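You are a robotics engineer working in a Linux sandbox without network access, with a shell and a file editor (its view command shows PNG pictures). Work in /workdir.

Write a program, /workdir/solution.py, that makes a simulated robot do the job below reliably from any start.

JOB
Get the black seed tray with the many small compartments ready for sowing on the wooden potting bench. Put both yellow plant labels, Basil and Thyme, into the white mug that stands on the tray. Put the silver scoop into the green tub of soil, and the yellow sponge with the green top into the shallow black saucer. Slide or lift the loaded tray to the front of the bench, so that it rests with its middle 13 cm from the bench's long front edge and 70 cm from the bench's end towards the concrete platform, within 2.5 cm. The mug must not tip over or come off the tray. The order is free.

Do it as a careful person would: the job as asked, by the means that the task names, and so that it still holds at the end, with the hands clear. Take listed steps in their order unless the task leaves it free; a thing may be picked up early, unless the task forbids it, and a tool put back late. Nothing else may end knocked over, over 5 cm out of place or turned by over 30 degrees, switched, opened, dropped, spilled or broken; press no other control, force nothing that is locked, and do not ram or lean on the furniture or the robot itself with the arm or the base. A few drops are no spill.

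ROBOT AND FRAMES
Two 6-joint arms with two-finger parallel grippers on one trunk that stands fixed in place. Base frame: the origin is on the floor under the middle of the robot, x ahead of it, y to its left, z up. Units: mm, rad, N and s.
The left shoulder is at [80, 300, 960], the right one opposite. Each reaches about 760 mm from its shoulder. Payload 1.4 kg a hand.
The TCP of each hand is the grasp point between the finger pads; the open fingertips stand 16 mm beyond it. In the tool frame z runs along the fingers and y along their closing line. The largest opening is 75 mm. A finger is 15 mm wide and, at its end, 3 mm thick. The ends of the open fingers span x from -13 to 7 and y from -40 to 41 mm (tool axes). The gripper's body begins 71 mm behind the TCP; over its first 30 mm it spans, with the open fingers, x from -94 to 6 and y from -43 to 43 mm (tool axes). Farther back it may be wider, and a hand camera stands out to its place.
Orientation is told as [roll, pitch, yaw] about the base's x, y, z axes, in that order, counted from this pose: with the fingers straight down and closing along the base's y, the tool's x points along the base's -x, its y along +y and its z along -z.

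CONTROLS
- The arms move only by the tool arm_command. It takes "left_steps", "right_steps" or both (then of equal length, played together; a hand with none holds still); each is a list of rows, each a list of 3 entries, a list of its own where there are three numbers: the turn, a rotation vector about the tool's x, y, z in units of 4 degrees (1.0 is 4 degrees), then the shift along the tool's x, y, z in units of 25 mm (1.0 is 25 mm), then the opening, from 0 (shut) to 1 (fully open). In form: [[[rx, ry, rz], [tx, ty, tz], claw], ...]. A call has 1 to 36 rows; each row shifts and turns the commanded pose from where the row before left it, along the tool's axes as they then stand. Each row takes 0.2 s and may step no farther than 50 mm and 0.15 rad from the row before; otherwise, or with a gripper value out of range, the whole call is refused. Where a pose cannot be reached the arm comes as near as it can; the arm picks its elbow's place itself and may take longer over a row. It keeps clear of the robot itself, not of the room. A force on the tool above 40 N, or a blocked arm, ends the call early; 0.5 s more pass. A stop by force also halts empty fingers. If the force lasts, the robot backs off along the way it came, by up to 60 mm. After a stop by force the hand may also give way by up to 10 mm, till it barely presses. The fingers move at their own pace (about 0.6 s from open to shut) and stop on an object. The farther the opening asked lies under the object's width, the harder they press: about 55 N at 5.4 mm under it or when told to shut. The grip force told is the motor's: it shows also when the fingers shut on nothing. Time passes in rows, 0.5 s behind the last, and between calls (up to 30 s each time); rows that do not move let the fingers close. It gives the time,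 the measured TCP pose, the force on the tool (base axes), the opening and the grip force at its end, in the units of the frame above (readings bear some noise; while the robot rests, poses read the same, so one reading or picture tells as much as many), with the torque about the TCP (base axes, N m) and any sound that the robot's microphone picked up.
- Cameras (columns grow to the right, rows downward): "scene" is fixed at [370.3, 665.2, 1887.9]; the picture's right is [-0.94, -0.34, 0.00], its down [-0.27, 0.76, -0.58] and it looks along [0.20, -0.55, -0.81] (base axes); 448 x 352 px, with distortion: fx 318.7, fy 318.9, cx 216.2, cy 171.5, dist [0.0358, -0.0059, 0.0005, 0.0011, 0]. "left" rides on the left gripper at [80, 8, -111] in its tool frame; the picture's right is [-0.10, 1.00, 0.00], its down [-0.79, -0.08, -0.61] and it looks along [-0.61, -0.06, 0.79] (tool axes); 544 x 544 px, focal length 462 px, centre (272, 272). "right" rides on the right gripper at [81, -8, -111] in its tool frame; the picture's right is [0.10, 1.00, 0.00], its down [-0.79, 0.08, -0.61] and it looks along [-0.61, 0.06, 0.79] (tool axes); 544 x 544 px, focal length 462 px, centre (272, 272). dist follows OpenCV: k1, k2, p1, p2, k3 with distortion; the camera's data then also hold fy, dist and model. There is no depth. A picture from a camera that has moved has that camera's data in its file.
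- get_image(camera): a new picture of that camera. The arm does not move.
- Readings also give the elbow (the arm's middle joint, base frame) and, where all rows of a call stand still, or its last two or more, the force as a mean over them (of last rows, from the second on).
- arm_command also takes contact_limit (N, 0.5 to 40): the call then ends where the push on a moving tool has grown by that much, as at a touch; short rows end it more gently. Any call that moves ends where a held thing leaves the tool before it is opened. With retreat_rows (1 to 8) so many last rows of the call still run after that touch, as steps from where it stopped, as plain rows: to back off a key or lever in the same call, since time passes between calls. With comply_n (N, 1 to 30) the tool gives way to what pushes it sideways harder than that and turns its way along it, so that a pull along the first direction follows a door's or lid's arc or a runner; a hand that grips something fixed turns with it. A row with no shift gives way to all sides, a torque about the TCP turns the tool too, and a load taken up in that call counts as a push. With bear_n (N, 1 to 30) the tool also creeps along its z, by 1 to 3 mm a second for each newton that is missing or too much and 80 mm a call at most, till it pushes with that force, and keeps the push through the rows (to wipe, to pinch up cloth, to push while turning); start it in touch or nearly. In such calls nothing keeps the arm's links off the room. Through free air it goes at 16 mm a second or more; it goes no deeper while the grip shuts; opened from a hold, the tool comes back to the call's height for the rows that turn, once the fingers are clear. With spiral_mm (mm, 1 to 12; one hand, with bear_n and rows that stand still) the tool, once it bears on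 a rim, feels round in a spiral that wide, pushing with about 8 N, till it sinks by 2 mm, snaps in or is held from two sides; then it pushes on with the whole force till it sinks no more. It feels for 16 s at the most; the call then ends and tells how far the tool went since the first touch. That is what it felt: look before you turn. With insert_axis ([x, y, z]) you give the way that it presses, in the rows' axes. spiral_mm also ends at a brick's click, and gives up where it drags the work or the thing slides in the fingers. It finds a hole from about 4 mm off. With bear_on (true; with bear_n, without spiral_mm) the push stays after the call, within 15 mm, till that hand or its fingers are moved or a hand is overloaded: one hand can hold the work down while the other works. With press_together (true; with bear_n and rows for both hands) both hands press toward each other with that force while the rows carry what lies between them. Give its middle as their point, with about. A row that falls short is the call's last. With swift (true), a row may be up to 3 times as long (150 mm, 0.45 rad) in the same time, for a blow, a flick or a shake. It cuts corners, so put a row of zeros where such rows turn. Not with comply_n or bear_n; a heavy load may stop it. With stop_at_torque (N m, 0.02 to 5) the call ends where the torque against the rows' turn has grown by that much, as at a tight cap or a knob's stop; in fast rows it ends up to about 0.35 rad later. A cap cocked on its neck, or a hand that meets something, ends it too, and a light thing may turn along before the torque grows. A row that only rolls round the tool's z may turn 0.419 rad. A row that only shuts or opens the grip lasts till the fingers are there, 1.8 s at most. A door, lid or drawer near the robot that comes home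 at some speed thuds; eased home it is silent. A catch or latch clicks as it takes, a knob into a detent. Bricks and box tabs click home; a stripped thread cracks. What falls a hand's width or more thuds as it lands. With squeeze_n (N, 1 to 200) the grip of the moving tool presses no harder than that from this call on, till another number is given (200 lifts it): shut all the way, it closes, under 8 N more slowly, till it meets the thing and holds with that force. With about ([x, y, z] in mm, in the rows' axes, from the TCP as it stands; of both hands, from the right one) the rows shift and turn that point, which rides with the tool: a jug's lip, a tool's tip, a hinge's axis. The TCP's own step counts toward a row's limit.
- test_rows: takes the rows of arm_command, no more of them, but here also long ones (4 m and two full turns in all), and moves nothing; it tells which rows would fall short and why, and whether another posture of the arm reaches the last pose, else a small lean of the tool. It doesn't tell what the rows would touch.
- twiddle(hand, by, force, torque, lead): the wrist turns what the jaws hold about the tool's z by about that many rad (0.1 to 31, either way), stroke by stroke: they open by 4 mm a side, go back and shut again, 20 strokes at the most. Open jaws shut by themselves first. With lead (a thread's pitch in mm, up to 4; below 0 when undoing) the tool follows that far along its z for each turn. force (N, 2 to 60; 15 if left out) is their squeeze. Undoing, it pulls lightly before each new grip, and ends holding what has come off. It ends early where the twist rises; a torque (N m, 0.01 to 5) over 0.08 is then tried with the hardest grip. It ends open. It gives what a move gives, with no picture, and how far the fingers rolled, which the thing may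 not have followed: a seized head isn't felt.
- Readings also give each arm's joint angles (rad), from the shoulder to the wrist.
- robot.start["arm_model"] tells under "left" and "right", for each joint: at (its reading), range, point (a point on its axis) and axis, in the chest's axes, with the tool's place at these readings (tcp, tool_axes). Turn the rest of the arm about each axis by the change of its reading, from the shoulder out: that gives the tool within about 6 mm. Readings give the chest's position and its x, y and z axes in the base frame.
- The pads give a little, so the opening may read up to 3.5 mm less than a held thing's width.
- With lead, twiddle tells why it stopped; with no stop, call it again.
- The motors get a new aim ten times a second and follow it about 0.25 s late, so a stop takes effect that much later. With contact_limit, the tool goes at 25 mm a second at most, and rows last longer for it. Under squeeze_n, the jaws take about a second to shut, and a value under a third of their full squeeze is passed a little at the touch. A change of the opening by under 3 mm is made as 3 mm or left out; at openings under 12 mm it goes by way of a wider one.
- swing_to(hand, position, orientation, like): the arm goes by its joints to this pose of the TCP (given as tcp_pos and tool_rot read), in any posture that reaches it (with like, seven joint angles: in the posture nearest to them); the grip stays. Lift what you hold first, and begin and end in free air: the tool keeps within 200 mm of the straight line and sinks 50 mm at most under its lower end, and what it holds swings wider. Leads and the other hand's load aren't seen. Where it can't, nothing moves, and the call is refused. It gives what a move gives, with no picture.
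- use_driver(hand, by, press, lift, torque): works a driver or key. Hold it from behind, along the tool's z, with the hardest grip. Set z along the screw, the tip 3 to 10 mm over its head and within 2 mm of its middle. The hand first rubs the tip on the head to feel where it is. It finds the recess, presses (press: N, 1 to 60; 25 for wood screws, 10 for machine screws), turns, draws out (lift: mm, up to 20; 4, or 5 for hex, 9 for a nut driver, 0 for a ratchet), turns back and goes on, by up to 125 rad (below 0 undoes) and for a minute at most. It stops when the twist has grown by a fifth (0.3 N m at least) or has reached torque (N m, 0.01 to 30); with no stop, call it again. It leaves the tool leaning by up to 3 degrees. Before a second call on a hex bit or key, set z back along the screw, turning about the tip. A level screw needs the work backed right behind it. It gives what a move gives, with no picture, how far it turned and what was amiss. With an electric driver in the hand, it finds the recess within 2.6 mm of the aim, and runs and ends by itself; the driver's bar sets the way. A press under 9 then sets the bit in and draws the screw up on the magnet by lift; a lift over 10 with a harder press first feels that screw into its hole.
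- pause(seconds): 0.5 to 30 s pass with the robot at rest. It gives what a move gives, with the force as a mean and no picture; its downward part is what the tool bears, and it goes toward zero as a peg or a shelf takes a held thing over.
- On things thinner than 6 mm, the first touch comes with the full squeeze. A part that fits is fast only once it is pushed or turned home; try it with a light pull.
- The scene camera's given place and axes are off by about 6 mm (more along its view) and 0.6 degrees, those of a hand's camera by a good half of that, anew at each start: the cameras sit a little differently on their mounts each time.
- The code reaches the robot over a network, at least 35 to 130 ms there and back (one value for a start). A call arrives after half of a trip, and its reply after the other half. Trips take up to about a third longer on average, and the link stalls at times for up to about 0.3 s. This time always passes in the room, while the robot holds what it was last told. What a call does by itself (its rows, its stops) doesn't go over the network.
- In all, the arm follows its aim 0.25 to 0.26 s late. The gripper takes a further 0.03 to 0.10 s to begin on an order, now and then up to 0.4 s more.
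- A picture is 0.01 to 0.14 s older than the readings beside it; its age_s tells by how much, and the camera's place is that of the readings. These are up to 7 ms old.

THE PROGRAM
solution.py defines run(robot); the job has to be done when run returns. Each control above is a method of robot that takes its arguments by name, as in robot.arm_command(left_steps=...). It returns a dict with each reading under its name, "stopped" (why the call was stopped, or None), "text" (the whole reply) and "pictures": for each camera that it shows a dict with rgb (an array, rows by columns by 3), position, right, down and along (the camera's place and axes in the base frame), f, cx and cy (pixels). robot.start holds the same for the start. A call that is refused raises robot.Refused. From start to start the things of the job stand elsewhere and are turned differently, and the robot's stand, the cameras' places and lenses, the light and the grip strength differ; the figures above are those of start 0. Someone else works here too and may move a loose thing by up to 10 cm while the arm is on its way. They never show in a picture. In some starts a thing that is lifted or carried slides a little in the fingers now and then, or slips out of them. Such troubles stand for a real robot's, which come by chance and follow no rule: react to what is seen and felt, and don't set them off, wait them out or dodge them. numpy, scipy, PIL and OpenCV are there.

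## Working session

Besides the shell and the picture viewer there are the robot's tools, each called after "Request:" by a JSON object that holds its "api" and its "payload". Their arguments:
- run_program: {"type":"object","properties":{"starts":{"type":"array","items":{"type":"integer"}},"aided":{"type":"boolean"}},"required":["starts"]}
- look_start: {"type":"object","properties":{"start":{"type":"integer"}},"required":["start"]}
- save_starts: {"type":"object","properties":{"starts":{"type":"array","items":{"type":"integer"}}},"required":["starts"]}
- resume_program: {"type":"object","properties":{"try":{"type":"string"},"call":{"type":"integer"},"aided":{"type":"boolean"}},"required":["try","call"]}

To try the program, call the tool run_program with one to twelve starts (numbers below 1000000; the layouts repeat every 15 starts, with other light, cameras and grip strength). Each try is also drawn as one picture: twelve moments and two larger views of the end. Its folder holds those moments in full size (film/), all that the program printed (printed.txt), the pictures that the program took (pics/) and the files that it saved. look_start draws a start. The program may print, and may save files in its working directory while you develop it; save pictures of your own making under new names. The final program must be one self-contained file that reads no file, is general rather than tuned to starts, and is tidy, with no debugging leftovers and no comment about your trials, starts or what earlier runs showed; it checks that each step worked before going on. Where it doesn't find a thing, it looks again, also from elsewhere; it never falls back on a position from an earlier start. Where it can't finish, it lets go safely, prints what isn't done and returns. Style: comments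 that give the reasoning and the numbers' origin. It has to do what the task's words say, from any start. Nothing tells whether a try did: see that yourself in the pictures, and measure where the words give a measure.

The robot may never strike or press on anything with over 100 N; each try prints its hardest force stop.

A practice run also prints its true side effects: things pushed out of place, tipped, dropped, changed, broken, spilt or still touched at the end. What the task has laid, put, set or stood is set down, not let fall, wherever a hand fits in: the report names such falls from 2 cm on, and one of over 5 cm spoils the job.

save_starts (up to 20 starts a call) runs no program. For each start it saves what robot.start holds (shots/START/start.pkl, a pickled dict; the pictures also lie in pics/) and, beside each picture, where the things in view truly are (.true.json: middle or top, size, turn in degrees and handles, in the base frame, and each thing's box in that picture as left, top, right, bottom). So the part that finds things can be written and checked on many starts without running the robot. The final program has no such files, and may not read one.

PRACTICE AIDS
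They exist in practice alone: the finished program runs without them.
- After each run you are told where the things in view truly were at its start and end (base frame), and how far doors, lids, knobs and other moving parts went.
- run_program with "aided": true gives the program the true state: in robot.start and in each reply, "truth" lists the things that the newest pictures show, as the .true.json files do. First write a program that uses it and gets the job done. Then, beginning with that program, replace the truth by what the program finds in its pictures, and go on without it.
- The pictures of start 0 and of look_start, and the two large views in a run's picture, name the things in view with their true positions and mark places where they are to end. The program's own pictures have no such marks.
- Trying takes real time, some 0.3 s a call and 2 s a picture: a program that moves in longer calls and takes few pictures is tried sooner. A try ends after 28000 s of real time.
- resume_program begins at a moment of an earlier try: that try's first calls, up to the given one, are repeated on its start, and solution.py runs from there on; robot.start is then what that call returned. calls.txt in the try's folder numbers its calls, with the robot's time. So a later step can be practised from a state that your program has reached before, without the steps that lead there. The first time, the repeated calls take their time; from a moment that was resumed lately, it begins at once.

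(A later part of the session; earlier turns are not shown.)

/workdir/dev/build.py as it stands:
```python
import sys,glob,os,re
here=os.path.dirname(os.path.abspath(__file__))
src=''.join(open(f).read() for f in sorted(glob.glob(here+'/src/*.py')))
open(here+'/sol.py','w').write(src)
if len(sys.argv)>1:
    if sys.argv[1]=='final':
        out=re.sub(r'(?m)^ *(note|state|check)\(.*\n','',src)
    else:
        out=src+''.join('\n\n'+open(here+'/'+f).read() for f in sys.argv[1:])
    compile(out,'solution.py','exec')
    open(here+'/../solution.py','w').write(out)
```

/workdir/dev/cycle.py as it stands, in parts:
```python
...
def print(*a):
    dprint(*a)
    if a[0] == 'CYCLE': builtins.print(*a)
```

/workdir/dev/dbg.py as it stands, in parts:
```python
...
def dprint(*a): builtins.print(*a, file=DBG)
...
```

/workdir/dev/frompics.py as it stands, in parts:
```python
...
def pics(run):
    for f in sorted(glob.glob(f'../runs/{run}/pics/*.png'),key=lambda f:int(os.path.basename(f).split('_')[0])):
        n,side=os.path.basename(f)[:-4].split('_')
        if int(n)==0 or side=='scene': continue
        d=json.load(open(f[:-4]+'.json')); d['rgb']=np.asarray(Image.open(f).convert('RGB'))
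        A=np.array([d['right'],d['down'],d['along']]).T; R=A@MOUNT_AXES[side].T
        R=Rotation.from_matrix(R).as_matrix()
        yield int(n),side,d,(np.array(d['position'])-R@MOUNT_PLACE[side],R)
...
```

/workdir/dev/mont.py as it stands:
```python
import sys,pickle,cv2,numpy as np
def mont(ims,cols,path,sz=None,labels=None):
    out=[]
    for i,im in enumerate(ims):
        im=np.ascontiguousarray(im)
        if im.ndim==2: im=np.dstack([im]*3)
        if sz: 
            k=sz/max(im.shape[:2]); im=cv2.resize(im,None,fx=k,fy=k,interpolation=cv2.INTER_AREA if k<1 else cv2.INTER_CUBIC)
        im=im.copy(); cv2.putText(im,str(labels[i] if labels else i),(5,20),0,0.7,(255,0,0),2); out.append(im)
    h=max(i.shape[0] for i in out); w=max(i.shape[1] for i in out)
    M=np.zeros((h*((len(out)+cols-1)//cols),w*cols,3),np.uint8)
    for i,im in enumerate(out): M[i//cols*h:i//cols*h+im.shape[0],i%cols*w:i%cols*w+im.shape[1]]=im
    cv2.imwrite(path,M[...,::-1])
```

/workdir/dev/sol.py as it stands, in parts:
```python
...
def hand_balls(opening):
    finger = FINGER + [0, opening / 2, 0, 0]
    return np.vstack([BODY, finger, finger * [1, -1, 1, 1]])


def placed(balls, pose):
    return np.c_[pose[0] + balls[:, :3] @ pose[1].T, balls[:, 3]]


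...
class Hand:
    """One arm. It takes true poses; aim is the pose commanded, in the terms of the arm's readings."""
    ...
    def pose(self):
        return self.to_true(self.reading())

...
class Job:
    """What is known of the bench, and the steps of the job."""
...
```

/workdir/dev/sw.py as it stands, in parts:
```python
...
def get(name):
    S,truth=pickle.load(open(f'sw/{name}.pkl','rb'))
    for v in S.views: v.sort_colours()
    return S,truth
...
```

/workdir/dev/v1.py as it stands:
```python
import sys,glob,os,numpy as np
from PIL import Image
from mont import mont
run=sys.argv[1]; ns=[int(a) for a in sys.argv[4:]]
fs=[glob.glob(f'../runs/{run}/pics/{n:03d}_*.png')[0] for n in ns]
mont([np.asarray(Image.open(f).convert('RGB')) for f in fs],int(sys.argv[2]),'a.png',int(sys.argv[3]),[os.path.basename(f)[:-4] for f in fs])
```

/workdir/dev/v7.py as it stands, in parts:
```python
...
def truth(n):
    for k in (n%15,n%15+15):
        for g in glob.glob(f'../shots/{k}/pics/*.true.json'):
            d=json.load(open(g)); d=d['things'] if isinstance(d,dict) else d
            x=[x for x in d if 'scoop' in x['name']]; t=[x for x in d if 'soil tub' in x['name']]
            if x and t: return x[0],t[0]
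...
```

View /workdir/dev/b.png

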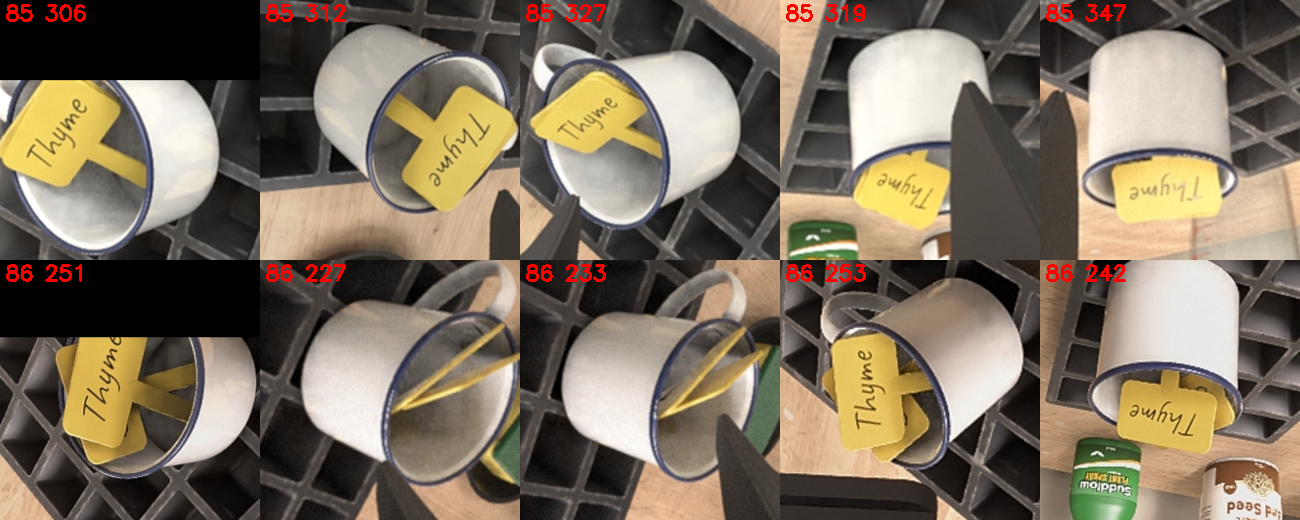

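Request:
{"api": "run_program", "payload": {"starts": [91,92,93,94,95,96]}}

```text
start 91: the program ran to its end; ended at 1007 s after 454 calls; force stops 0; side effects: none; picture: runs/030_start91/film.png
truly, at the start (base frame, mm): plant label middle [560.0, -170.0, 881.0], turned 0.0 degrees; enamel mug middle [627.0, 48.0, 970.0], turned 0.0 degrees; plant label middle [546.0, -234.0, 882.0], turned -19.0 degrees; soil scoop middle [529.0, 387.0, 901.0], turned 89.0 degrees; green soil tub middle [700.0, 410.0, 926.0], turned 0.0 degrees; sponge middle [666.0, -98.0, 896.0]; black pot saucer middle [713.0, -425.0, 892.0], turned -82.0 degrees; seed tray middle [632.0, 93.0, 905.0], turned 6.0 degrees; potting bench top top [810.0, -130.0, 880.0], turned -90.0 degrees; hand brush middle [590.0, -550.0, 919.0], turned -88.0 degrees; left potting bench drawer middle [730.0, 193.0, 741.0], slid to 0.0 (shut 0.0, open 385.0); right potting bench drawer middle [730.0, -452.0, 741.0], slid to -0.0 (shut 0.0, open 385.0)
truly, at the end (base frame, mm): plant label middle [611.0, -123.0, 980.0], turned -56.0 degrees; enamel mug middle [633.0, -125.0, 970.0], turned 2.0 degrees; plant label middle [618.0, -129.0, 976.0], turned -38.0 degrees; soil scoop middle [682.0, 434.0, 952.0], turned 115.0 degrees; green soil tub middle [700.0, 410.0, 926.0], turned 0.0 degrees; sponge middle [716.0, -424.0, 900.0]; black pot saucer middle [719.0, -426.0, 892.0], turned -82.0 degrees; seed tray middle [636.0, -77.0, 905.0], turned 8.0 degrees; potting bench top top [810.0, -130.0, 880.0], turned -90.0 degrees; hand brush middle [590.0, -550.0, 919.0], turned -88.0 degrees
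truly, parts that move: left potting bench drawer slides from 0 (shut) to 385 (open) mm: 0 at the start, 0 to 0 on the way, 0 at the end; right potting bench drawer slides from 0 (shut) to 385 (open) mm: -0 at the start, -0 to -0 on the way, -0 at the end; small spray bottle trigger turns from 0 (shut) to 20 (open) degrees: -0 at the start, -0 to -0 on the way, -0 at the end; desk fan speed dial turns from 0 (shut) to 120 (open) degrees: 0 at the start, 0 to 0 on the way, 0 at the end; desk fan vanes turns from 0 (shut) to 180 (open) degrees: 0 at the start, 0 to 0 on the way, 0 at the end
Looking again, as the right arm was stopped: stopped in row 11 (right hand): the held thing left the tool; the commanded pose is now the measured one.
Looking again, as the left arm was stopped: stopped in row 9 (left hand): the held thing left the tool; the commanded pose is now the measured one.
Looking again, as the left arm was stopped: stopped in row 8 (left hand): the held thing left the tool; the commanded pose is now the measured one.
The job is done.

start 92: the program ran to its end; ended at 582 s after 270 calls; force stops 0; side effects: none; picture: runs/030_start92/film.png
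truly, at the start (base frame, mm): plant label middle [509.0, -170.0, 883.0], turned -2.0 degrees; enamel mug middle [645.0, 35.0, 970.0], turned 0.0 degrees; plant label middle [520.0, -230.0, 881.0], turned 0.0 degrees; soil scoop middle [487.0, 408.0, 901.0], turned 93.0 degrees; green soil tub middle [680.0, 420.0, 926.0], turned -177.0 degrees; sponge middle [672.0, -164.0, 896.0]; black pot saucer middle [630.0, -350.0, 892.0], turned 0.0 degrees; seed tray middle [650.0, 80.0, 905.0], turned 6.0 degrees; potting bench top top [760.0, -130.0, 880.0], turned -90.0 degrees; hand brush middle [540.0, -550.0, 919.0], turned -88.0 degrees; right potting bench drawer middle [680.0, -452.0, 741.0], slid to -0.0 (shut 0.0, open 385.0); left potting bench drawer middle [680.0, 193.0, 741.0], slid to 0.0 (shut 0.0, open 385.0)
truly, at the end (base frame, mm): plant label middle [564.0, -123.0, 977.0], turned -109.0 degrees; enamel mug middle [583.0, -123.0, 970.0], turned 2.0 degrees; soil scoop middle [667.0, 449.0, 951.0], turned 100.0 degrees; green soil tub middle [680.0, 420.0, 926.0], turned -177.0 degrees; sponge middle [634.0, -348.0, 900.0]; black pot saucer middle [630.0, -350.0, 892.0], turned 0.0 degrees; seed tray middle [585.0, -74.0, 905.0], turned 8.0 degrees; hand brush middle [540.0, -550.0, 919.0], turned -88.0 degrees
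truly, parts that move: right potting bench drawer slides from 0 (shut) to 385 (open) mm: -0 at the start, -0 to -0 on the way, -0 at the end; left potting bench drawer slides from 0 (shut) to 385 (open) mm: 0 at the start, 0 to 0 on the way, 0 at the end; small spray bottle trigger turns from 0 (shut) to 20 (open) degrees: -0 at the start, -0 to -0 on the way, -0 at the end
The job is done.

start 93: the program ran to its end; ended at 626 s after 287 calls; force stops 0; side effects: none; picture: runs/030_start93/film.png
truly, at the start (base frame, mm): plant label middle [510.0, -170.0, 882.0], turned 0.0 degrees; enamel mug middle [581.0, 59.0, 970.0], turned 0.0 degrees; plant label middle [491.0, -259.0, 881.0], turned -7.0 degrees; soil scoop middle [481.0, 447.0, 901.0], turned 88.0 degrees; green soil tub middle [667.0, 399.0, 926.0], turned -88.0 degrees; sponge middle [602.0, -130.0, 896.0]; black pot saucer middle [630.0, -350.0, 892.0], turned 0.0 degrees; seed tray middle [586.0, 104.0, 905.0], turned 6.0 degrees; potting bench top top [760.0, -130.0, 880.0], turned -90.0 degrees; hand brush middle [540.0, -550.0, 919.0], turned -88.0 degrees; left potting bench drawer middle [680.0, 193.0, 741.0], slid to 0.0 (shut 0.0, open 385.0); right potting bench drawer middle [680.0, -452.0, 741.0], slid to -0.0 (shut 0.0, open 385.0)
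truly, at the end (base frame, mm): plant label middle [568.0, -122.0, 977.0], turned -120.0 degrees; enamel mug middle [583.0, -126.0, 970.0], turned 1.0 degrees; plant label middle [563.0, -125.0, 978.0], turned -109.0 degrees; soil scoop middle [662.0, 430.0, 951.0], turned 86.0 degrees; green soil tub middle [667.0, 399.0, 926.0], turned -88.0 degrees; sponge middle [634.0, -353.0, 917.0]; black pot saucer middle [630.0, -350.0, 892.0], turned 0.0 degrees; seed tray middle [587.0, -81.0, 905.0], turned 7.0 degrees; hand brush middle [540.0, -550.0, 919.0], turned -88.0 degrees
truly, parts that move: left potting bench drawer slides from 0 (shut) to 385 (open) mm: 0 at the start, 0 to 0 on the way, 0 at the end; right potting bench drawer slides from 0 (shut) to 385 (open) mm: -0 at the start, -0 to -0 on the way, -0 at the end; desk fan speed dial turns from 0 (shut) to 120 (open) degrees: 0 at the start, 0 to 0 on the way, 0 at the end; desk fan vanes turns from 0 (shut) to 180 (open) degrees: 0 at the start, 0 to 0 on the way, 0 at the end; small spray bottle trigger turns from 0 (shut) to 20 (open) degrees: -0 at the start, -0 to -0 on the way, -0 at the end
The job is done.

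start 94: the program ran to its end; ended at 611 s after 274 calls; force stops 0; side effects: none; picture: runs/030_start94/film.png
truly, at the start (base frame, mm): plant label middle [510.0, -170.0, 881.0], turned 1.0 degrees; enamel mug middle [597.0, 30.0, 970.0], turned 0.0 degrees; plant label middle [494.0, -221.0, 883.0], turned -76.0 degrees; soil scoop middle [487.0, 435.0, 901.0], turned 83.0 degrees; green soil tub middle [650.0, 410.0, 926.0], turned 0.0 degrees; sponge middle [646.0, -126.0, 896.0]; black pot saucer middle [630.0, -350.0, 892.0], turned 0.0 degrees; seed tray middle [602.0, 75.0, 905.0], turned 6.0 degrees; potting bench top top [760.0, -130.0, 880.0], turned -90.0 degrees; hand brush middle [540.0, -550.0, 919.0], turned -88.0 degrees; right potting bench drawer middle [680.0, -452.0, 741.0], slid to -0.0 (shut 0.0, open 385.0); left potting bench drawer middle [680.0, 193.0, 741.0], slid to 0.0 (shut 0.0, open 385.0)
truly, at the end (base frame, mm): plant label middle [560.0, -117.0, 981.0], turned -98.0 degrees; enamel mug middle [580.0, -122.0, 970.0], turned 0.0 degrees; plant label middle [563.0, -125.0, 976.0], turned -61.0 degrees; soil scoop middle [640.0, 436.0, 950.0], turned 99.0 degrees; green soil tub middle [650.0, 410.0, 926.0], turned 0.0 degrees; sponge middle [628.0, -349.0, 900.0]; black pot saucer middle [630.0, -350.0, 892.0], turned 0.0 degrees; seed tray middle [585.0, -76.0, 905.0], turned 6.0 degrees; potting bench top top [760.0, -130.0, 880.0], turned -90.0 degrees; hand brush middle [540.0, -550.0, 919.0], turned -88.0 degrees
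truly, parts that move: right potting bench drawer slides from 0 (shut) to 385 (open) mm: -0 at the start, -0 to -0 on the way, -0 at the end; left potting bench drawer slides from 0 (shut) to 385 (open) mm: 0 at the start, 0 to 0 on the way, 0 at the end; desk fan vanes turns from 0 (shut) to 180 (open) degrees: 0 at the start, 0 to 0 on the way, 0 at the end; desk fan speed dial turns from 0 (shut) to 120 (open) degrees: 0 at the start, 0 to 0 on the way, 0 at the end; small spray bottle trigger turns from 0 (shut) to 20 (open) degrees: -0 at the start, -0 to -0 on the way, -0 at the end
The job is done.

start 95: the program ran to its end; ended at 810 s after 360 calls; force stops 0; side effects: hand brush was pushed out of place; saucer was pushed out of place; picture: runs/030_start95/film.png
truly, at the start (base frame, mm): plant label middle [510.0, -170.0, 883.0], turned 0.0 degrees; enamel mug middle [584.0, 56.0, 970.0], turned 0.0 degrees; plant label middle [503.0, -194.0, 881.0], turned 8.0 degrees; soil scoop middle [495.0, 390.0, 901.0], turned 90.0 degrees; green soil tub middle [657.0, 426.0, 926.0], turned 92.0 degrees; sponge middle [607.0, -197.0, 896.0]; black pot saucer middle [630.0, -350.0, 892.0], turned 0.0 degrees; seed tray middle [589.0, 101.0, 905.0], turned 6.0 degrees; potting bench top top [760.0, -130.0, 880.0], turned -90.0 degrees; hand brush middle [540.0, -550.0, 919.0], turned -88.0 degrees; left potting bench drawer middle [680.0, 193.0, 741.0], slid to 0.0 (shut 0.0, open 385.0); right potting bench drawer middle [680.0, -452.0, 741.0], slid to -0.0 (shut 0.0, open 385.0)
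truly, at the end (base frame, mm): plant label middle [568.0, -129.0, 977.0], turned -43.0 degrees; enamel mug middle [583.0, -125.0, 970.0], turned 1.0 degrees; plant label middle [562.0, -122.0, 981.0], turned -75.0 degrees; soil scoop middle [658.0, 462.0, 952.0], turned 92.0 degrees; green soil tub middle [657.0, 426.0, 926.0], turned 92.0 degrees; sponge middle [496.0, -479.0, 900.0]; black pot saucer middle [492.0, -476.0, 892.0], turned 5.0 degrees; seed tray middle [588.0, -81.0, 905.0], turned 7.0 degrees; potting bench top top [760.0, -130.0, 880.0], turned -90.0 degrees; hand brush middle [526.0, -630.0, 919.0], turned -53.0 degrees
truly, parts that move: left potting bench drawer slides from 0 (shut) to 385 (open) mm: 0 at the start, 0 to 0 on the way, 0 at the end; right potting bench drawer slides from 0 (shut) to 385 (open) mm: -0 at the start, -0 to -0 on the way, -0 at the end; desk fan speed dial turns from 0 (shut) to 120 (open) degrees: 0 at the start, 0 to 0 on the way, 0 at the end; desk fan vanes turns from 0 (shut) to 180 (open) degrees: 0 at the start, 0 to 0 on the way, 0 at the end; small spray bottle trigger turns from 0 (shut) to 20 (open) degrees: -0 at the start, -0 to -0 on the way, -0 at the end
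Looking again, as the saucer is out of reach.
The job is done.

start 96: the program ran to its end; ended at 537 s after 253 calls; force stops 0; side effects: none; picture: runs/030_start96/film.png
truly, at the start (base frame, mm): plant label middle [510.0, -270.0, 883.0], turned 0.0 degrees; enamel mug middle [580.0, -66.0, 970.0], turned 0.0 degrees; plant label middle [476.0, -294.0, 881.0], turned -2.0 degrees; soil scoop middle [495.0, 290.0, 901.0], turned 90.0 degrees; green soil tub middle [676.0, 412.0, 926.0], turned -1.0 degrees; sponge middle [693.0, -233.0, 896.0]; black pot saucer middle [630.0, -450.0, 892.0], turned 0.0 degrees; seed tray middle [585.0, -21.0, 905.0], turned 6.0 degrees; potting bench top top [760.0, -230.0, 880.0], turned -90.0 degrees; hand brush middle [540.0, -650.0, 919.0], turned -88.0 degrees; left potting bench drawer middle [680.0, 93.0, 741.0], slid to 0.0 (shut 0.0, open 385.0); right potting bench drawer middle [680.0, -552.0, 741.0], slid to -0.0 (shut 0.0, open 385.0)
truly, at the end (base frame, mm): plant label middle [586.0, -226.0, 979.0], turned 107.0 degrees; enamel mug middle [582.0, -226.0, 970.0], turned 1.0 degrees; plant label middle [563.0, -226.0, 976.0], turned -104.0 degrees; soil scoop middle [668.0, 446.0, 952.0], turned 104.0 degrees; green soil tub middle [676.0, 412.0, 926.0], turned -1.0 degrees; sponge middle [634.0, -448.0, 900.0]; black pot saucer middle [630.0, -450.0, 892.0], turned 0.0 degrees; seed tray middle [585.0, -178.0, 905.0], turned 7.0 degrees; hand brush middle [540.0, -650.0, 919.0], turned -88.0 degrees
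truly, parts that move: left potting bench drawer slides from 0 (shut) to 385 (open) mm: 0 at the start, 0 to 0 on the way, 0 at the end; right potting bench drawer slides from 0 (shut) to 385 (open) mm: -0 at the start, -0 to -0 on the way, -0 at the end; small spray bottle trigger turns from 0 (shut) to 20 (open) degrees: -0 at the start, -0 to -0 on the way, -0 at the end
The job is done.
```

View /workdir/runs/030_start95/film.png

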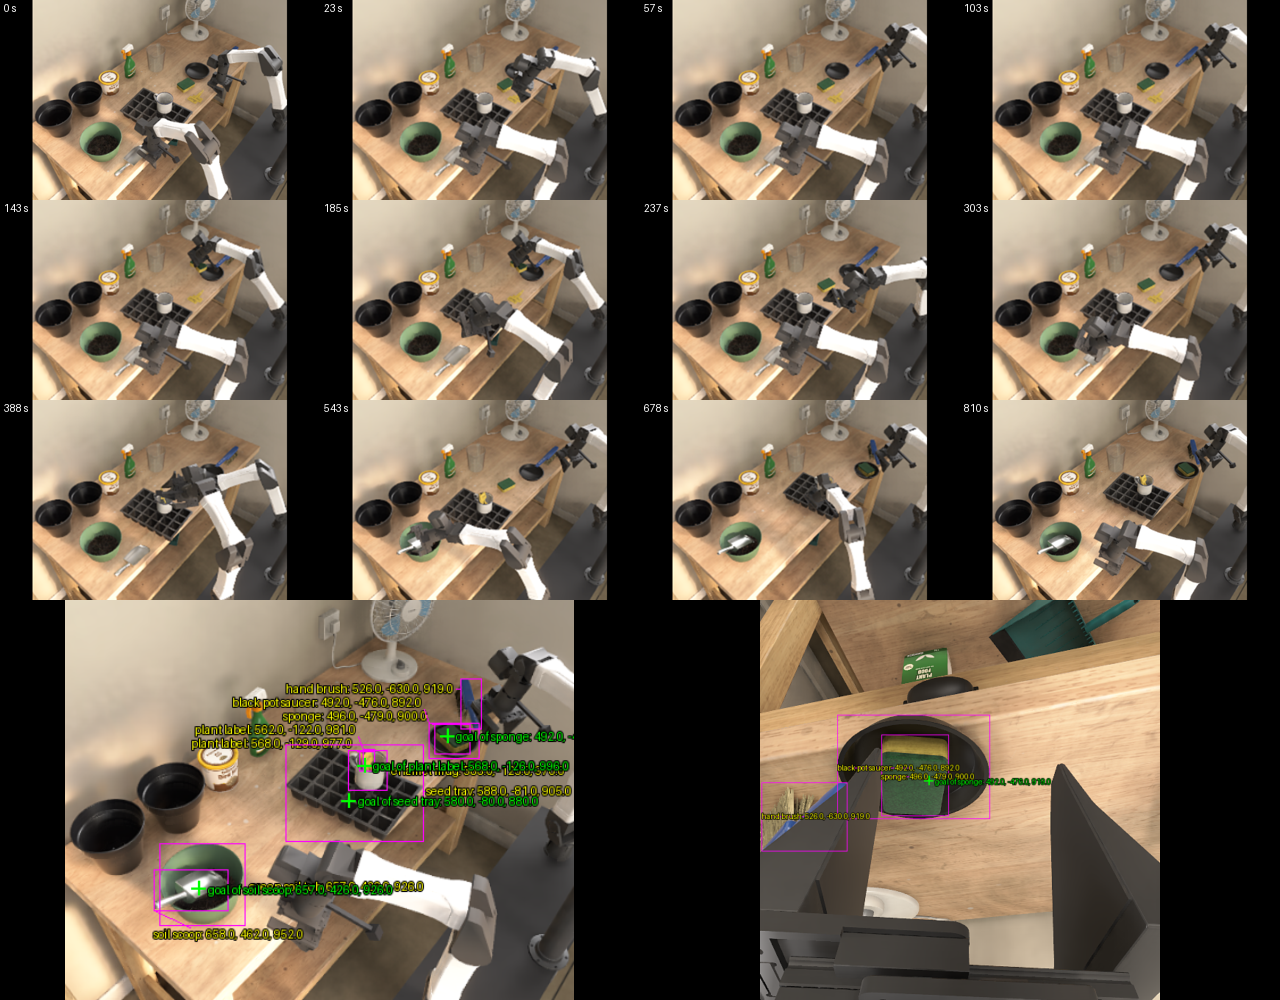

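```bash
cd /workdir/runs; for r in 030_start95 030_start93; do echo $r; ls $r/pics/*.png | xargs -n1 basename | sed 's/.png//g' | sed -n 24,75p | tr '\n' ' '; echo; done; sed -n 52,110p 030_start95/calls.txt | sed 's/ s arm_command//; s/ s get_image/ IMG/' | tr '\n' ';'
```

```text
030_start95
062_left 064_left 069_right 077_right 082_right 085_right 086_right 091_left 095_left 099_left 118_right 121_right 123_right 125_right 127_right 130_right 132_right 134_right 136_right 140_right 142_right 145_left 148_left 150_left 152_left 154_left 156_left 159_left 161_left 163_left 167_left 169_left 175_right 186_right 190_right 195_right 196_left 209_left 212_right 220_right 224_right 229_right 230_left 243_left 253_left 260_left 267_right 278_right 285_right 291_right 295_right 300_right 
030_start93
062_left 064_left 069_right 082_right 084_right 088_right 090_right 096_right 102_right 104_right 108_right 110_right 114_right 116_right 120_right 122_right 134_right 138_right 139_right 149_right 156_right 161_right 166_right 169_right 170_left 180_left 184_right 189_right 193_right 197_right 198_left 208_left 218_left 224_left 232_right 245_right 252_left 258_left 270_left 272_left 275_left 280_right 282_right 284_right 286_right 288_right 290_right 292_right 294_right 297_right 300_right 302_right 
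52 102.9;53 119.0;54 119.1 IMG;55 120.2;56 121.6;57 122.8;58 124.0;59 125.2;60 127.8;61 127.8 IMG;62 132.1;63 134.3;64 135.2;65 135.3 IMG;66 141.1;67 142.1;68 142.2 IMG;69 142.6 IMG;70 151.0;71 155.6;72 155.7 IMG;73 163.8;74 165.6;75 165.7 IMG;76 174.1;77 176.7;78 176.8 IMG;79 185.4;80 189.6;81 190.6;82 192.6;83 198.0;84 200.4;85 202.0;86 203.2;87 205.1;88 206.9;89 209.5;90 210.5;91 212.1;92 217.3;93 219.9;94 219.9 IMG;95 223.0;96 223.1 IMG;97 226.4;98 226.5 IMG;99 229.4;100 229.5 IMG;101 232.3;102 232.3 IMG;103 236.6;104 236.7 IMG;105 239.5;106 239.6 IMG;107 242.7;108 242.8 IMG;109 245.9;110 246.0 IMG;
```

```bash
cd /workdir/dev; ls ../runs/030_start95/pics/*.png | xargs -n1 basename | sed 's/.png//g' | sed -n 74,92p | tr '\n' ' '; python3 v1.py 030_start95 5 300 69 82 85 86 95 118 121 285 291 295 300 301 302 303 304 2>/dev/null || python3 - <<'E'
import glob,os,subprocess
ns=sorted(int(os.path.basename(f).split('_')[0]) for f in glob.glob('../runs/030_start95/pics/*.png'))
sel=[69,82,85,86,95,118,121]+[n for n in ns if n>=285][:8]
subprocess.run(['python3','v1.py','030_start95','5','300']+[str(n) for n in sel])
E
sed -n 250,290p ../runs/030_start95/calls.txt | sed 's/ s arm_command//; s/ s get_image/ IMG/' | tr '\n' ';'
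```

```text
295_right 300_right 301_right 304_left 307_left 311_left 316_right 328_right 332_left 338_left 348_left 351_left 354_left 359_right 361_right 363_right 365_right 367_right 369_right 250 563.2;251 563.3 IMG;252 567.4;253 569.8;254 570.7;255 570.8 IMG;256 579.0;257 580.4;258 581.4;259 581.4 IMG;260 581.8 IMG;261 589.9;262 592.9;263 593.0 IMG;264 601.1;265 602.3;266 602.4 IMG;267 610.7;268 611.7;269 611.7 IMG;270 620.0;271 623.8;272 630.4;273 631.4;274 631.5 IMG;275 633.1;276 634.3;277 635.9;278 637.3;279 638.5;280 640.5;281 641.4;282 643.2;283 645.9;284 646.9;285 647.0 IMG;286 648.7;287 651.7;288 655.4;289 655.5 IMG;290 657.3;
```

View /workdir/dev/a.png

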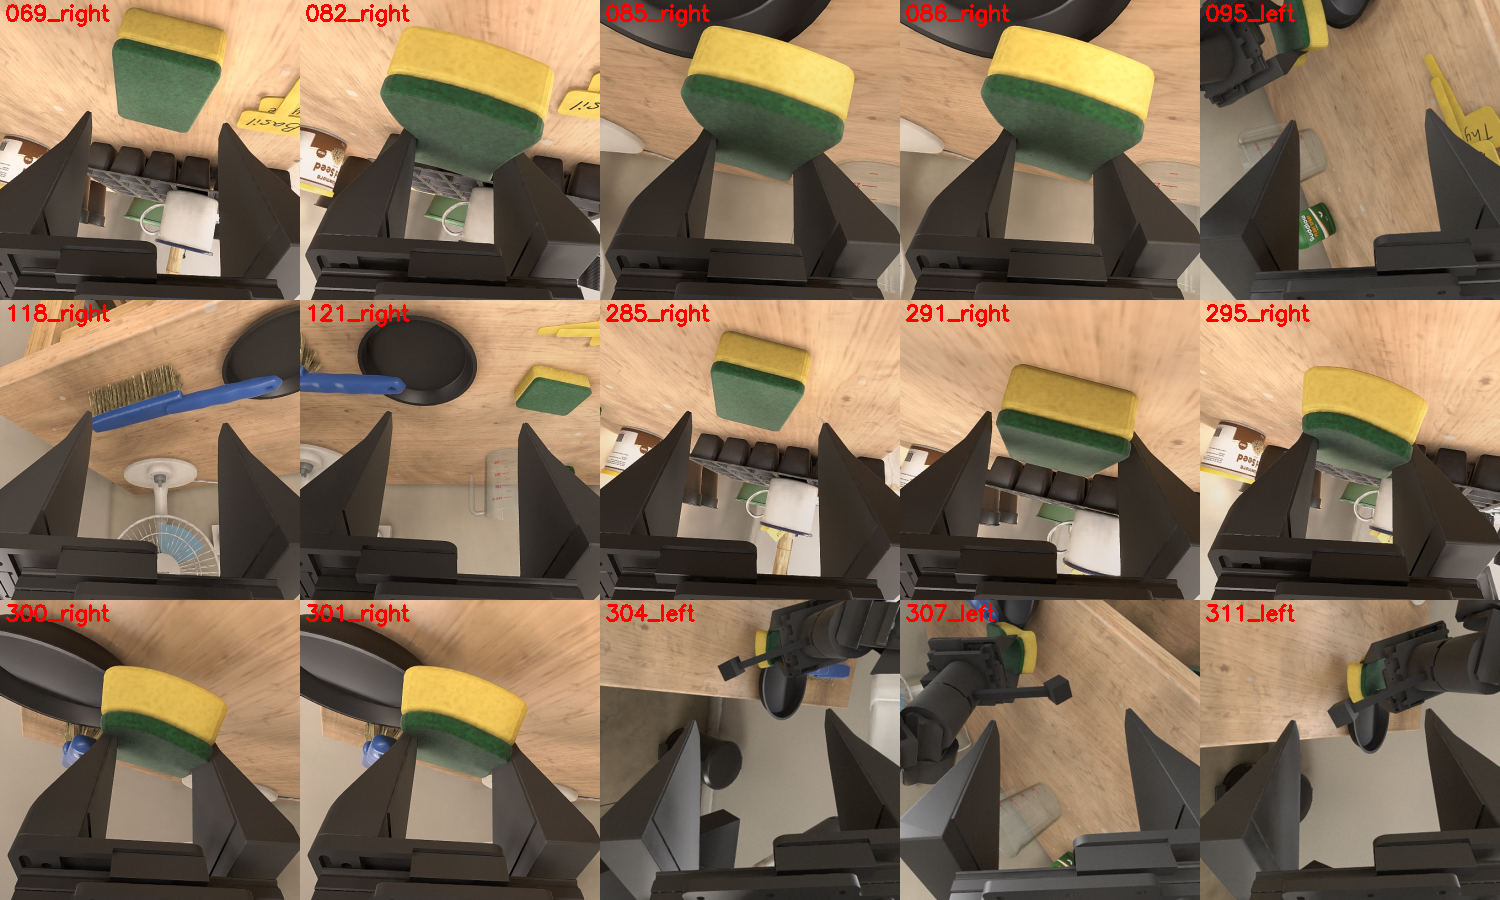

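```bash
cd /workdir/dev; cat > split.py <<'E'
# practice only: the sponge's moves in short calls, with the saucer's true place after each; ends after the first carry
class Halt(BaseException): pass
_follow, _search = Hand.follow, Job.search
FILM = []
def where(hand, tag):
    spy = hand.robot; r = spy.get_image(camera='scene'); FILM.append(np.asarray(r['pictures']['scene']['rgb']))
    p, R = hand.pose(); cam = p + R @ [85, 0, -117]
    s = spy.truth['sponge'][0]
    dprint(tag, 'tcp', p, 'cam', cam, 'saucer', spy.truth['black pot saucer'][0]['centre'], 'sponge', s['centre'], s.get('foot_top_z'), 'F', hand.reply[hand.side + '_contact_force'])
def _follow2(self, path, rest=0, **o):
    if not (self.held and path): return _follow(self, path, rest, **o)
    where(self, 'before')
    for k in range(0, len(path), 3):
        _follow(self, path[k:k + 3], 0, **o); where(self, 'row %d/%d' % (k + 3, len(path)))
    _follow(self, [], max(rest, 1))
def _halt(self, *a): raise Halt()
Hand.follow, Job.put_labels = _follow2, _halt
def _search2(self, hand, kind):
    if kind is Saucer: raise Halt()
    return _search(self, hand, kind)
Job.search = _search2
_run = run
def run(robot):
    try: _run(robot)
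    except Halt: pass
E
python3 build.py dbg.py split.py
```

```text
(no output)
```

Request:
{"api": "run_program", "payload": {"starts": [95], "aided": true}}

```text
start 95: the program ran to its end; ended at 173 s after 126 calls; force stops 0; side effects: none; picture: runs/031_start95/film.png
truly, at the start (base frame, mm): plant label middle [510.0, -170.0, 883.0], turned 0.0 degrees; enamel mug middle [584.0, 56.0, 970.0], turned 0.0 degrees; plant label middle [503.0, -194.0, 881.0], turned 8.0 degrees; soil scoop middle [495.0, 390.0, 901.0], turned 90.0 degrees; green soil tub middle [657.0, 426.0, 926.0], turned 92.0 degrees; sponge middle [607.0, -197.0, 896.0]; black pot saucer middle [630.0, -350.0, 892.0], turned 0.0 degrees; seed tray middle [589.0, 101.0, 905.0], turned 6.0 degrees; potting bench top top [760.0, -130.0, 880.0], turned -90.0 degrees; hand brush middle [540.0, -550.0, 919.0], turned -88.0 degrees; left potting bench drawer middle [680.0, 193.0, 741.0], slid to 0.0 (shut 0.0, open 385.0); right potting bench drawer middle [680.0, -452.0, 741.0], slid to -0.0 (shut 0.0, open 385.0)
truly, at the end (base frame, mm): plant label middle [510.0, -170.0, 883.0], turned 0.0 degrees; enamel mug middle [584.0, 56.0, 970.0], turned 0.0 degrees; plant label middle [503.0, -194.0, 881.0], turned 8.0 degrees; soil scoop middle [495.0, 390.0, 901.0], turned 90.0 degrees; green soil tub middle [657.0, 426.0, 926.0], turned 92.0 degrees; sponge middle [630.0, -351.0, 900.0]; black pot saucer middle [631.0, -350.0, 892.0], turned 0.0 degrees; seed tray middle [589.0, 101.0, 905.0], turned 6.0 degrees; potting bench top top [760.0, -130.0, 880.0], turned -90.0 degrees; hand brush middle [540.0, -550.0, 919.0], turned -88.0 degrees
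truly, parts that move: left potting bench drawer slides from 0 (shut) to 385 (open) mm: 0 at the start, 0 to 0 on the way, 0 at the end; right potting bench drawer slides from 0 (shut) to 385 (open) mm: -0 at the start, -0 to -0 on the way, -0 at the end; desk fan speed dial turns from 0 (shut) to 120 (open) degrees: 0 at the start, 0 to 0 on the way, 0 at the end; desk fan vanes turns from 0 (shut) to 180 (open) degrees: 0 at the start, 0 to 0 on the way, 0 at the end; small spray bottle trigger turns from 0 (shut) to 20 (open) degrees: -0 at the start, -0 to -0 on the way, -0 at the end
```

```bash
cd /workdir/runs; cat 031_start95/debug.txt | cut -c1-220
```

```text
corner [465.4 610.   -1.2] 0.02980055 21
tray [589.5  92.5   5. ] 0.78
mug [571.   47.7   0. ] 0.5
tub [664.8 413.5   0. ] 0.82
saucer [ 622.6 -358.3    0. ] 0.92
brush [ 524.1 -565.3   89. ] 0.72
sponge [ 602.9 -205.9   77.5] 0.97
scoop [501.1 382.   90.2] 0.49
labels [array([ 500.4, -201.2,   96.5]), array([ 508.1, -177.3,   88.9])] 0.97
survey at 101.8 in_mug 0 [([510.0, -170.0, 883.0], 0.0, 0, [882.0, 884.0]), ([503.0, -194.0, 881.0], 8.0, 0, [880.0, 882.0])]
plan right sponge [ 0.  0. 26.] [-35. -10.  -0.]
confirm sponge [0.6 0.  0. ] 0.92 0.95 True
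touch t 121.9 true [ 601.4 -205.7  901.8] read-aim [-1.2  0.8  0.3] [0.3 0.3 0.2] roll -9.2 F [4.7, -0.7, 1.9] open 75.1 0.1 None []
down t 124.3 true [ 605.4 -205.8  903. ] read-aim [-0.8  0.8 -5.5] [ 0.2  0.8 -0.1] roll -10.2 F [6.3, 0.4, 2.0] open 75.1 0.1 None []
confirm sponge [0.4 0.  0. ] 0.8 0.8 True
shut t 128.5 true [ 608.8 -205.9  903.4] read-aim [ 1.9  1.  -4.2] [ 0.1  0.  -0.1] roll -10.9 F [7.5, 0.1, 2.0] open 46.6 5.8 None []
before tcp [ 608.8 -205.9  903.4] cam [ 570.1 -337.4  949.7] saucer [630.0, -350.0, 892.0] sponge [613.0, -198.0, 897.0] None F [7.5, 0.1, 2.0]
row 3/8 tcp [ 605.1 -206.3  920.8] cam [ 566.7 -337.7  967.4] saucer [630.0, -350.0, 892.0] sponge [609.0, -198.0, 913.0] None F [-10.3, -1.2, -3.2]
row 6/8 tcp [ 605.7 -206.4  945.8] cam [ 567.3 -337.9  992.2] saucer [630.0, -350.0, 892.0] sponge [609.0, -198.0, 939.0] None F [-10.9, -1.4, -3.3]
row 9/8 tcp [ 604.9 -206.   954.2] cam [ 566.6 -337.5 1000.7] saucer [630.0, -350.0, 892.0] sponge [608.0, -198.0, 947.0] None F [-9.7, -0.9, -2.5]
hold 46.6 [-0.5  1.  -1. ] 0.7 0.71
before tcp [ 603.8 -206.   954.6] cam [ 565.4 -337.4 1001.2] saucer [630.0, -350.0, 892.0] sponge [608.0, -198.0, 947.0] None F [-8.8, -0.3, -3.1]
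row 3/22 tcp [ 602.3 -225.7  951.8] cam [ 543.5 -346.2 1005.8] saucer [630.0, -350.0, 892.0] sponge [606.0, -215.0, 943.0] None F [12.4, 0.7, 3.0]
row 6/22 tcp [ 603.6 -248.2  964.5] cam [ 521.5 -351.9 1023.1] saucer [630.0, -350.0, 892.0] sponge [607.0, -239.0, 955.0] None F [11.9, 1.0, 3.8]
row 9/22 tcp [ 602.2 -270.   975.6] cam [ 500.3 -352.9 1035.9] saucer [630.0, -350.0, 892.0] sponge [606.0, -262.0, 967.0] None F [4.5, 0.6, 2.3]
row 12/22 tcp [ 605.1 -290.5  982.2] cam [ 487.2 -349.1 1042.1] saucer [630.0, -350.0, 892.0] sponge [609.0, -283.0, 973.0] None F [12.6, 0.3, 4.6]
row 15/22 tcp [ 609.7 -309.6  975.9] cam [ 480.8 -340.2 1033.9] saucer [630.0, -350.0, 892.0] sponge [614.0, -303.0, 967.0] None F [9.0, 0.8, 4.7]
row 18/22 tcp [ 614.6 -329.4  967.2] cam [ 480.6 -332.2 1021.4] saucer [630.0, -350.0, 892.0] sponge [619.0, -323.0, 959.0] None F [-0.3, 0.8, 2.0]
row 21/22 tcp [ 620.3 -348.3  955.5] cam [ 486.7 -321.1 1003.7] saucer [630.0, -350.0, 892.0] sponge [626.0, -343.0, 947.0] None F [-4.7, 0.0, -1.1]
row 24/22 tcp [ 622.  -354.8  954.5] cam [ 489.8 -318.  1000.3] saucer [630.0, -350.0, 892.0] sponge [627.0, -349.0, 947.0] None F [-3.0, 0.4, 0.7]
hold 46.6 [-1.5  2.   0. ] 0.5 0.54
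confirm saucer [-1.5  0.   0. ] 0.92 0.92 True
before tcp [ 621.4 -356.8  954.5] cam [ 489.3 -320.1 1000.5] saucer [630.0, -350.0, 892.0] sponge [627.0, -350.0, 947.0] None F [-2.2, -0.1, 0.7]
row 3/1 tcp [ 621.4 -357.7  947.9] cam [ 490.  -320.1  995.2] saucer [630.0, -350.0, 892.0] sponge [627.0, -350.0, 940.0] None F [-4.0, 0.2, -0.8]
above t 148.8 true [ 621.4 -357.7  947.9] read-aim [-1.7  3.7  3.6] [0.2 0.1 0.8] roll -9.8 F [-4.7, 0.0, -1.3] open 46.6 5.4 None []
  above truth [(array([-3.,  0., 60.]), None, None)] believed [-1.4  0.7 41.9]
before tcp [ 621.4 -357.7  947.9] cam [ 490.  -320.1  995.2] saucer [630.0, -350.0, 892.0] sponge [627.0, -350.0, 940.0] None F [-4.7, 0.0, -1.3]
row 3/3 tcp [ 624.9 -359.3  921.4] cam [ 493.8 -320.1  968.2] saucer [630.0, -350.0, 892.0] sponge [631.0, -352.0, 913.0] None F [3.5, 1.4, 3.4]
before tcp [ 624.9 -359.2  921.5] cam [ 493.8 -320.   968.3] saucer [630.0, -350.0, 892.0] sponge [631.0, -352.0, 913.0] None F [3.2, 0.8, 1.5]
row 3/1 tcp [ 621.4 -358.5  914.2] cam [ 490.8 -319.6  962.7] saucer [630.0, -350.0, 892.0] sponge [627.0, -352.0, 905.0] None F [8.6, -0.4, 1.6]
before tcp [ 621.4 -358.4  914. ] cam [ 490.8 -319.5  962.5] saucer [630.0, -350.0, 892.0] sponge [627.0, -352.0, 905.0] None F [6.5, 0.0, 1.9]
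row 3/2 tcp [ 622.2 -358.8  920.4] cam [ 491.2 -320.2  967.7] saucer [630.0, -350.0, 892.0] sponge [628.0, -352.0, 911.0] None F [-1.9, -0.7, -2.6]
before tcp [ 622.3 -358.9  920.6] cam [ 491.3 -320.3  967.9] saucer [630.0, -350.0, 892.0] sponge [628.0, -352.0, 911.0] None F [0.8, 0.2, -1.8]
row 3/1 tcp [ 622.9 -358.3  925.8] cam [ 491.5 -319.8  972.4] saucer [630.0, -350.0, 892.0] sponge [629.0, -352.0, 916.0] None F [6.2, 0.9, -0.3]
before tcp [ 622.9 -358.3  925.8] cam [ 491.5 -320.   972.4] saucer [630.0, -350.0, 892.0] sponge [629.0, -352.0, 916.0] None F [4.2, -0.7, 0.0]
row 3/6 tcp [ 623.1 -358.5  918.5] cam [ 491.5 -319.9  964.5] saucer [630.0, -350.0, 892.0] sponge [629.0, -352.0, 909.0] None F [7.8, 0.6, 1.6]
row 6/6 tcp [ 624.6 -358.6  909.4] cam [ 492.7 -320.2  954.5] saucer [631.0, -350.0, 892.0] sponge [630.0, -352.0, 901.0] None F [8.6, 0.6, 1.6]
inside t 161.8 true [ 624.6 -358.7  909.5] read-aim [ 1.4  1.8 -7.3] [0.1 1.  0.2] roll -9.8 F [9.2, 0.1, 1.0] open 46.6 5.2 None []
filled saucer [57.9]
  released truth [(array([-1., -1., 20.]), None, None)] believed None
```

```bash
cd /workdir/dev; cat > v2.py <<'E'
from frompics import *
np.set_printoptions(suppress=True,precision=1)
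P={n:(side,d,rd_) for n,side,d,rd_ in pics(sys.argv[1])}
for n in map(int,sys.argv[2:]):
    p,R=P[n][2]; print(n,p,'z',R[:,2].round(2).tolist(),'y',R[:,1].round(2).tolist(),'cam',p+R@[85,0,-117],'low',placed(hand_balls(50),(p,R))[:,2].min().round())
E
python3 v2.py 030_start95 69 77 82 85 285 291 295 300 316 328
cat > ../solution.py <<'E'
def run(robot):
    r = robot.get_image(camera="scene")
    t = r["truth"]; t = t["things"] if isinstance(t, dict) else t
    print([(x["name"], x["centre"], x.get("yaw")) for x in t if any(k in x["name"] for k in ("saucer", "sponge", "brush"))])
    print(robot.start["text"][:900])
E
```

```text
69 [ 593.7 -229.   958.5] z [0.29, 0.49, -0.82] y [-0.95, 0.23, -0.2] cam [ 551.7 -357.7 1009.4] low 940.0
77 [ 606.3 -193.3  909. ] z [0.29, 0.49, -0.82] y [-0.95, 0.23, -0.2] cam [ 564.9 -322.2  960. ] low 891.0
82 [ 604.5 -192.5  957.8] z [0.3, 0.49, -0.81] y [-0.95, 0.23, -0.21] cam [ 562.1 -321.7 1007.3] low 939.0
85 [ 627.1 -345.8  961.1] z [0.56, -0.29, -0.77] y [0.25, 0.95, -0.18] cam [ 494.2 -303.9  999.8] low 944.0
285 [ 579.7 -257.3  957.1] z [0.32, 0.55, -0.78] y [-0.94, 0.28, -0.19] cam [ 533.  -388.4  996.6] low 939.0
291 [ 599.8 -219.4  909.1] z [0.33, 0.55, -0.77] y [-0.94, 0.29, -0.19] cam [ 551.3 -350.2  947.5] low 891.0
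295 [ 599.3 -219.   956.1] z [0.34, 0.55, -0.77] y [-0.94, 0.29, -0.2] cam [ 550.6 -349.9  993.8] low 938.0
300 [ 549.3 -368.6  951.9] z [0.15, -0.67, -0.72] y [0.94, 0.33, -0.11] cam [ 504.8 -233.6  978.6] low 937.0
316 [ 470.2 -461.7  950.5] z [0.56, -0.38, -0.74] y [0.39, 0.91, -0.17] cam [ 342.7 -401.1  981.8] low 934.0
328 [ 440.5 -451.5  966.2] z [0.56, -0.39, -0.74] y [0.39, 0.9, -0.18] cam [ 313.3 -390.   996.8] low 949.0
```

Request:
{"api": "resume_program", "payload": {"try": "030_start95", "call": 66, "aided": true}}

```text
start 95: the program ran to its end; ended at 141 s after 1 calls; force stops 0; side effects: sponge is still touched; picture: runs/032_start95/film.png
truly, at the start (base frame, mm): plant label middle [510.0, -170.0, 883.0], turned 0.0 degrees; enamel mug middle [584.0, 56.0, 970.0], turned 0.0 degrees; plant label middle [503.0, -194.0, 881.0], turned 8.0 degrees; soil scoop middle [495.0, 390.0, 901.0], turned 90.0 degrees; green soil tub middle [657.0, 426.0, 926.0], turned 92.0 degrees; sponge middle [607.0, -197.0, 896.0]; black pot saucer middle [630.0, -350.0, 892.0], turned 0.0 degrees; seed tray middle [589.0, 101.0, 905.0], turned 6.0 degrees; potting bench top top [760.0, -130.0, 880.0], turned -90.0 degrees; hand brush middle [540.0, -550.0, 919.0], turned -88.0 degrees; left potting bench drawer middle [680.0, 193.0, 741.0], slid to 0.0 (shut 0.0, open 385.0); right potting bench drawer middle [680.0, -452.0, 741.0], slid to -0.0 (shut 0.0, open 385.0)
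truly, at the end (base frame, mm): plant label middle [510.0, -170.0, 883.0], turned 0.0 degrees; enamel mug middle [584.0, 56.0, 970.0], turned 0.0 degrees; plant label middle [503.0, -194.0, 881.0], turned 8.0 degrees; soil scoop middle [495.0, 390.0, 901.0], turned 90.0 degrees; green soil tub middle [657.0, 426.0, 926.0], turned 92.0 degrees; sponge middle [627.0, -349.0, 944.0]; black pot saucer middle [554.0, -397.0, 892.0], turned -1.0 degrees; seed tray middle [589.0, 101.0, 905.0], turned 6.0 degrees; potting bench top top [760.0, -130.0, 880.0], turned -90.0 degrees; hand brush middle [540.0, -550.0, 919.0], turned -88.0 degrees; measuring jug middle [870.0, -230.0, 952.0], turned -60.0 degrees; desk fan speed dial middle [839.0, -688.0, 927.0], turned to 0.0 degrees (shut 0.0, open 120.0); small spray bottle middle [940.0, -50.0, 992.0], turned -80.0 degrees
truly, parts that move: left potting bench drawer slides from 0 (shut) to 385 (open) mm: 0 at the start, 0 to 0 on the way, 0 at the end; right potting bench drawer slides from 0 (shut) to 385 (open) mm: -0 at the start, -0 to -0 on the way, -0 at the end; desk fan speed dial turns from 0 (shut) to 120 (open) degrees: 0 at the start, 0 to 0 on the way, 0 at the end; desk fan vanes turns from 0 (shut) to 180 (open) degrees: 0 at the start, 0 to 0 on the way, 0 at the end; small spray bottle trigger turns from 0 (shut) to 20 (open) degrees: -0 at the start, -0 to -0 on the way, -0 at the end
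[('sponge', [627.0, -349.0, 944.0], None), ('black pot saucer', [554.0, -397.0, 892.0], -1.0), ('hand brush', [540.0, -550.0, 919.0], -88.0)]
time_s: 141.1
left_tcp_pos: [332.0, 399.8, 1058.8]
left_tool_rot: [-0.008, -0.31, 0.356]
left_contact_force: [0.2, 0.0, -0.5]
left_mean force: [0.95, 0.14, 0.07]
left_wrist_torque: [-0.01, -0.02, 0.01]
left_opening: 75.1
left_grip_force: 0.0
left_joint angles: [-0.356, -0.009, 0.0, 1.51, 1.33, 1.562, -0.002]
left_elbow: [76.9, 306.1, 1224.0]
right_tcp_pos: [627.2, -346.1, 961.4]
right_tool_rot: [-0.224, -0.655, -0.118]
right_contact_force: [-3.0, 0.7, 0.2]
right_mean force: [-3.9, -0.08, -0.07]
right_wrist_torque: [-0.03, 0.07, 0.03]
right_opening: 45.5
right_grip_force: 5.3
right_joint angles: [-0.003, 0.833, 0.0, 0.826, 0.853, 1.862, 0.094]
right_elbow: [274.9, -301.0, 1138.0]
right joints allow a turn about the tool's z of: [1.92, -2.094]
chest position: [0.0, -0.0, 960.1]
chest axes: [[1.0, 0.0, 0.0], [0.0, 1.0, 0.0], [0.0, 0.0, 1.0]]
```

```bash
cd /workdir; cat > solution.py <<'E'
def run(robot):
    r = robot.get_image(camera="scene")
    t = r["truth"]; t = t["things"] if isinstance(t, dict) else t
    print([(x["name"], x["centre"], x.get("yaw")) for x in t if any(k in x["name"] for k in ("saucer", "sponge", "brush"))])
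    print({k: v for k, v in robot.start.items() if k.startswith("right_") and "joint" not in k}, robot.start.get("sound"))
E
sed -n 240,260p runs/030_start95/calls.txt | tr '\n' ';'
```

```text
240 538.5 s arm_command;241 542.7 s arm_command;242 544.1 s arm_command;243 547.9 s arm_command;244 555.5 s arm_command;245 555.6 s get_image;246 556.7 s arm_command;247 558.1 s arm_command;248 559.3 s arm_command;249 560.5 s arm_command;250 563.2 s arm_command;251 563.3 s get_image;252 567.4 s arm_command;253 569.8 s arm_command;254 570.7 s arm_command;255 570.8 s get_image;256 579.0 s arm_command;257 580.4 s arm_command;258 581.4 s arm_command;259 581.4 s get_image;260 581.8 s get_image;
```

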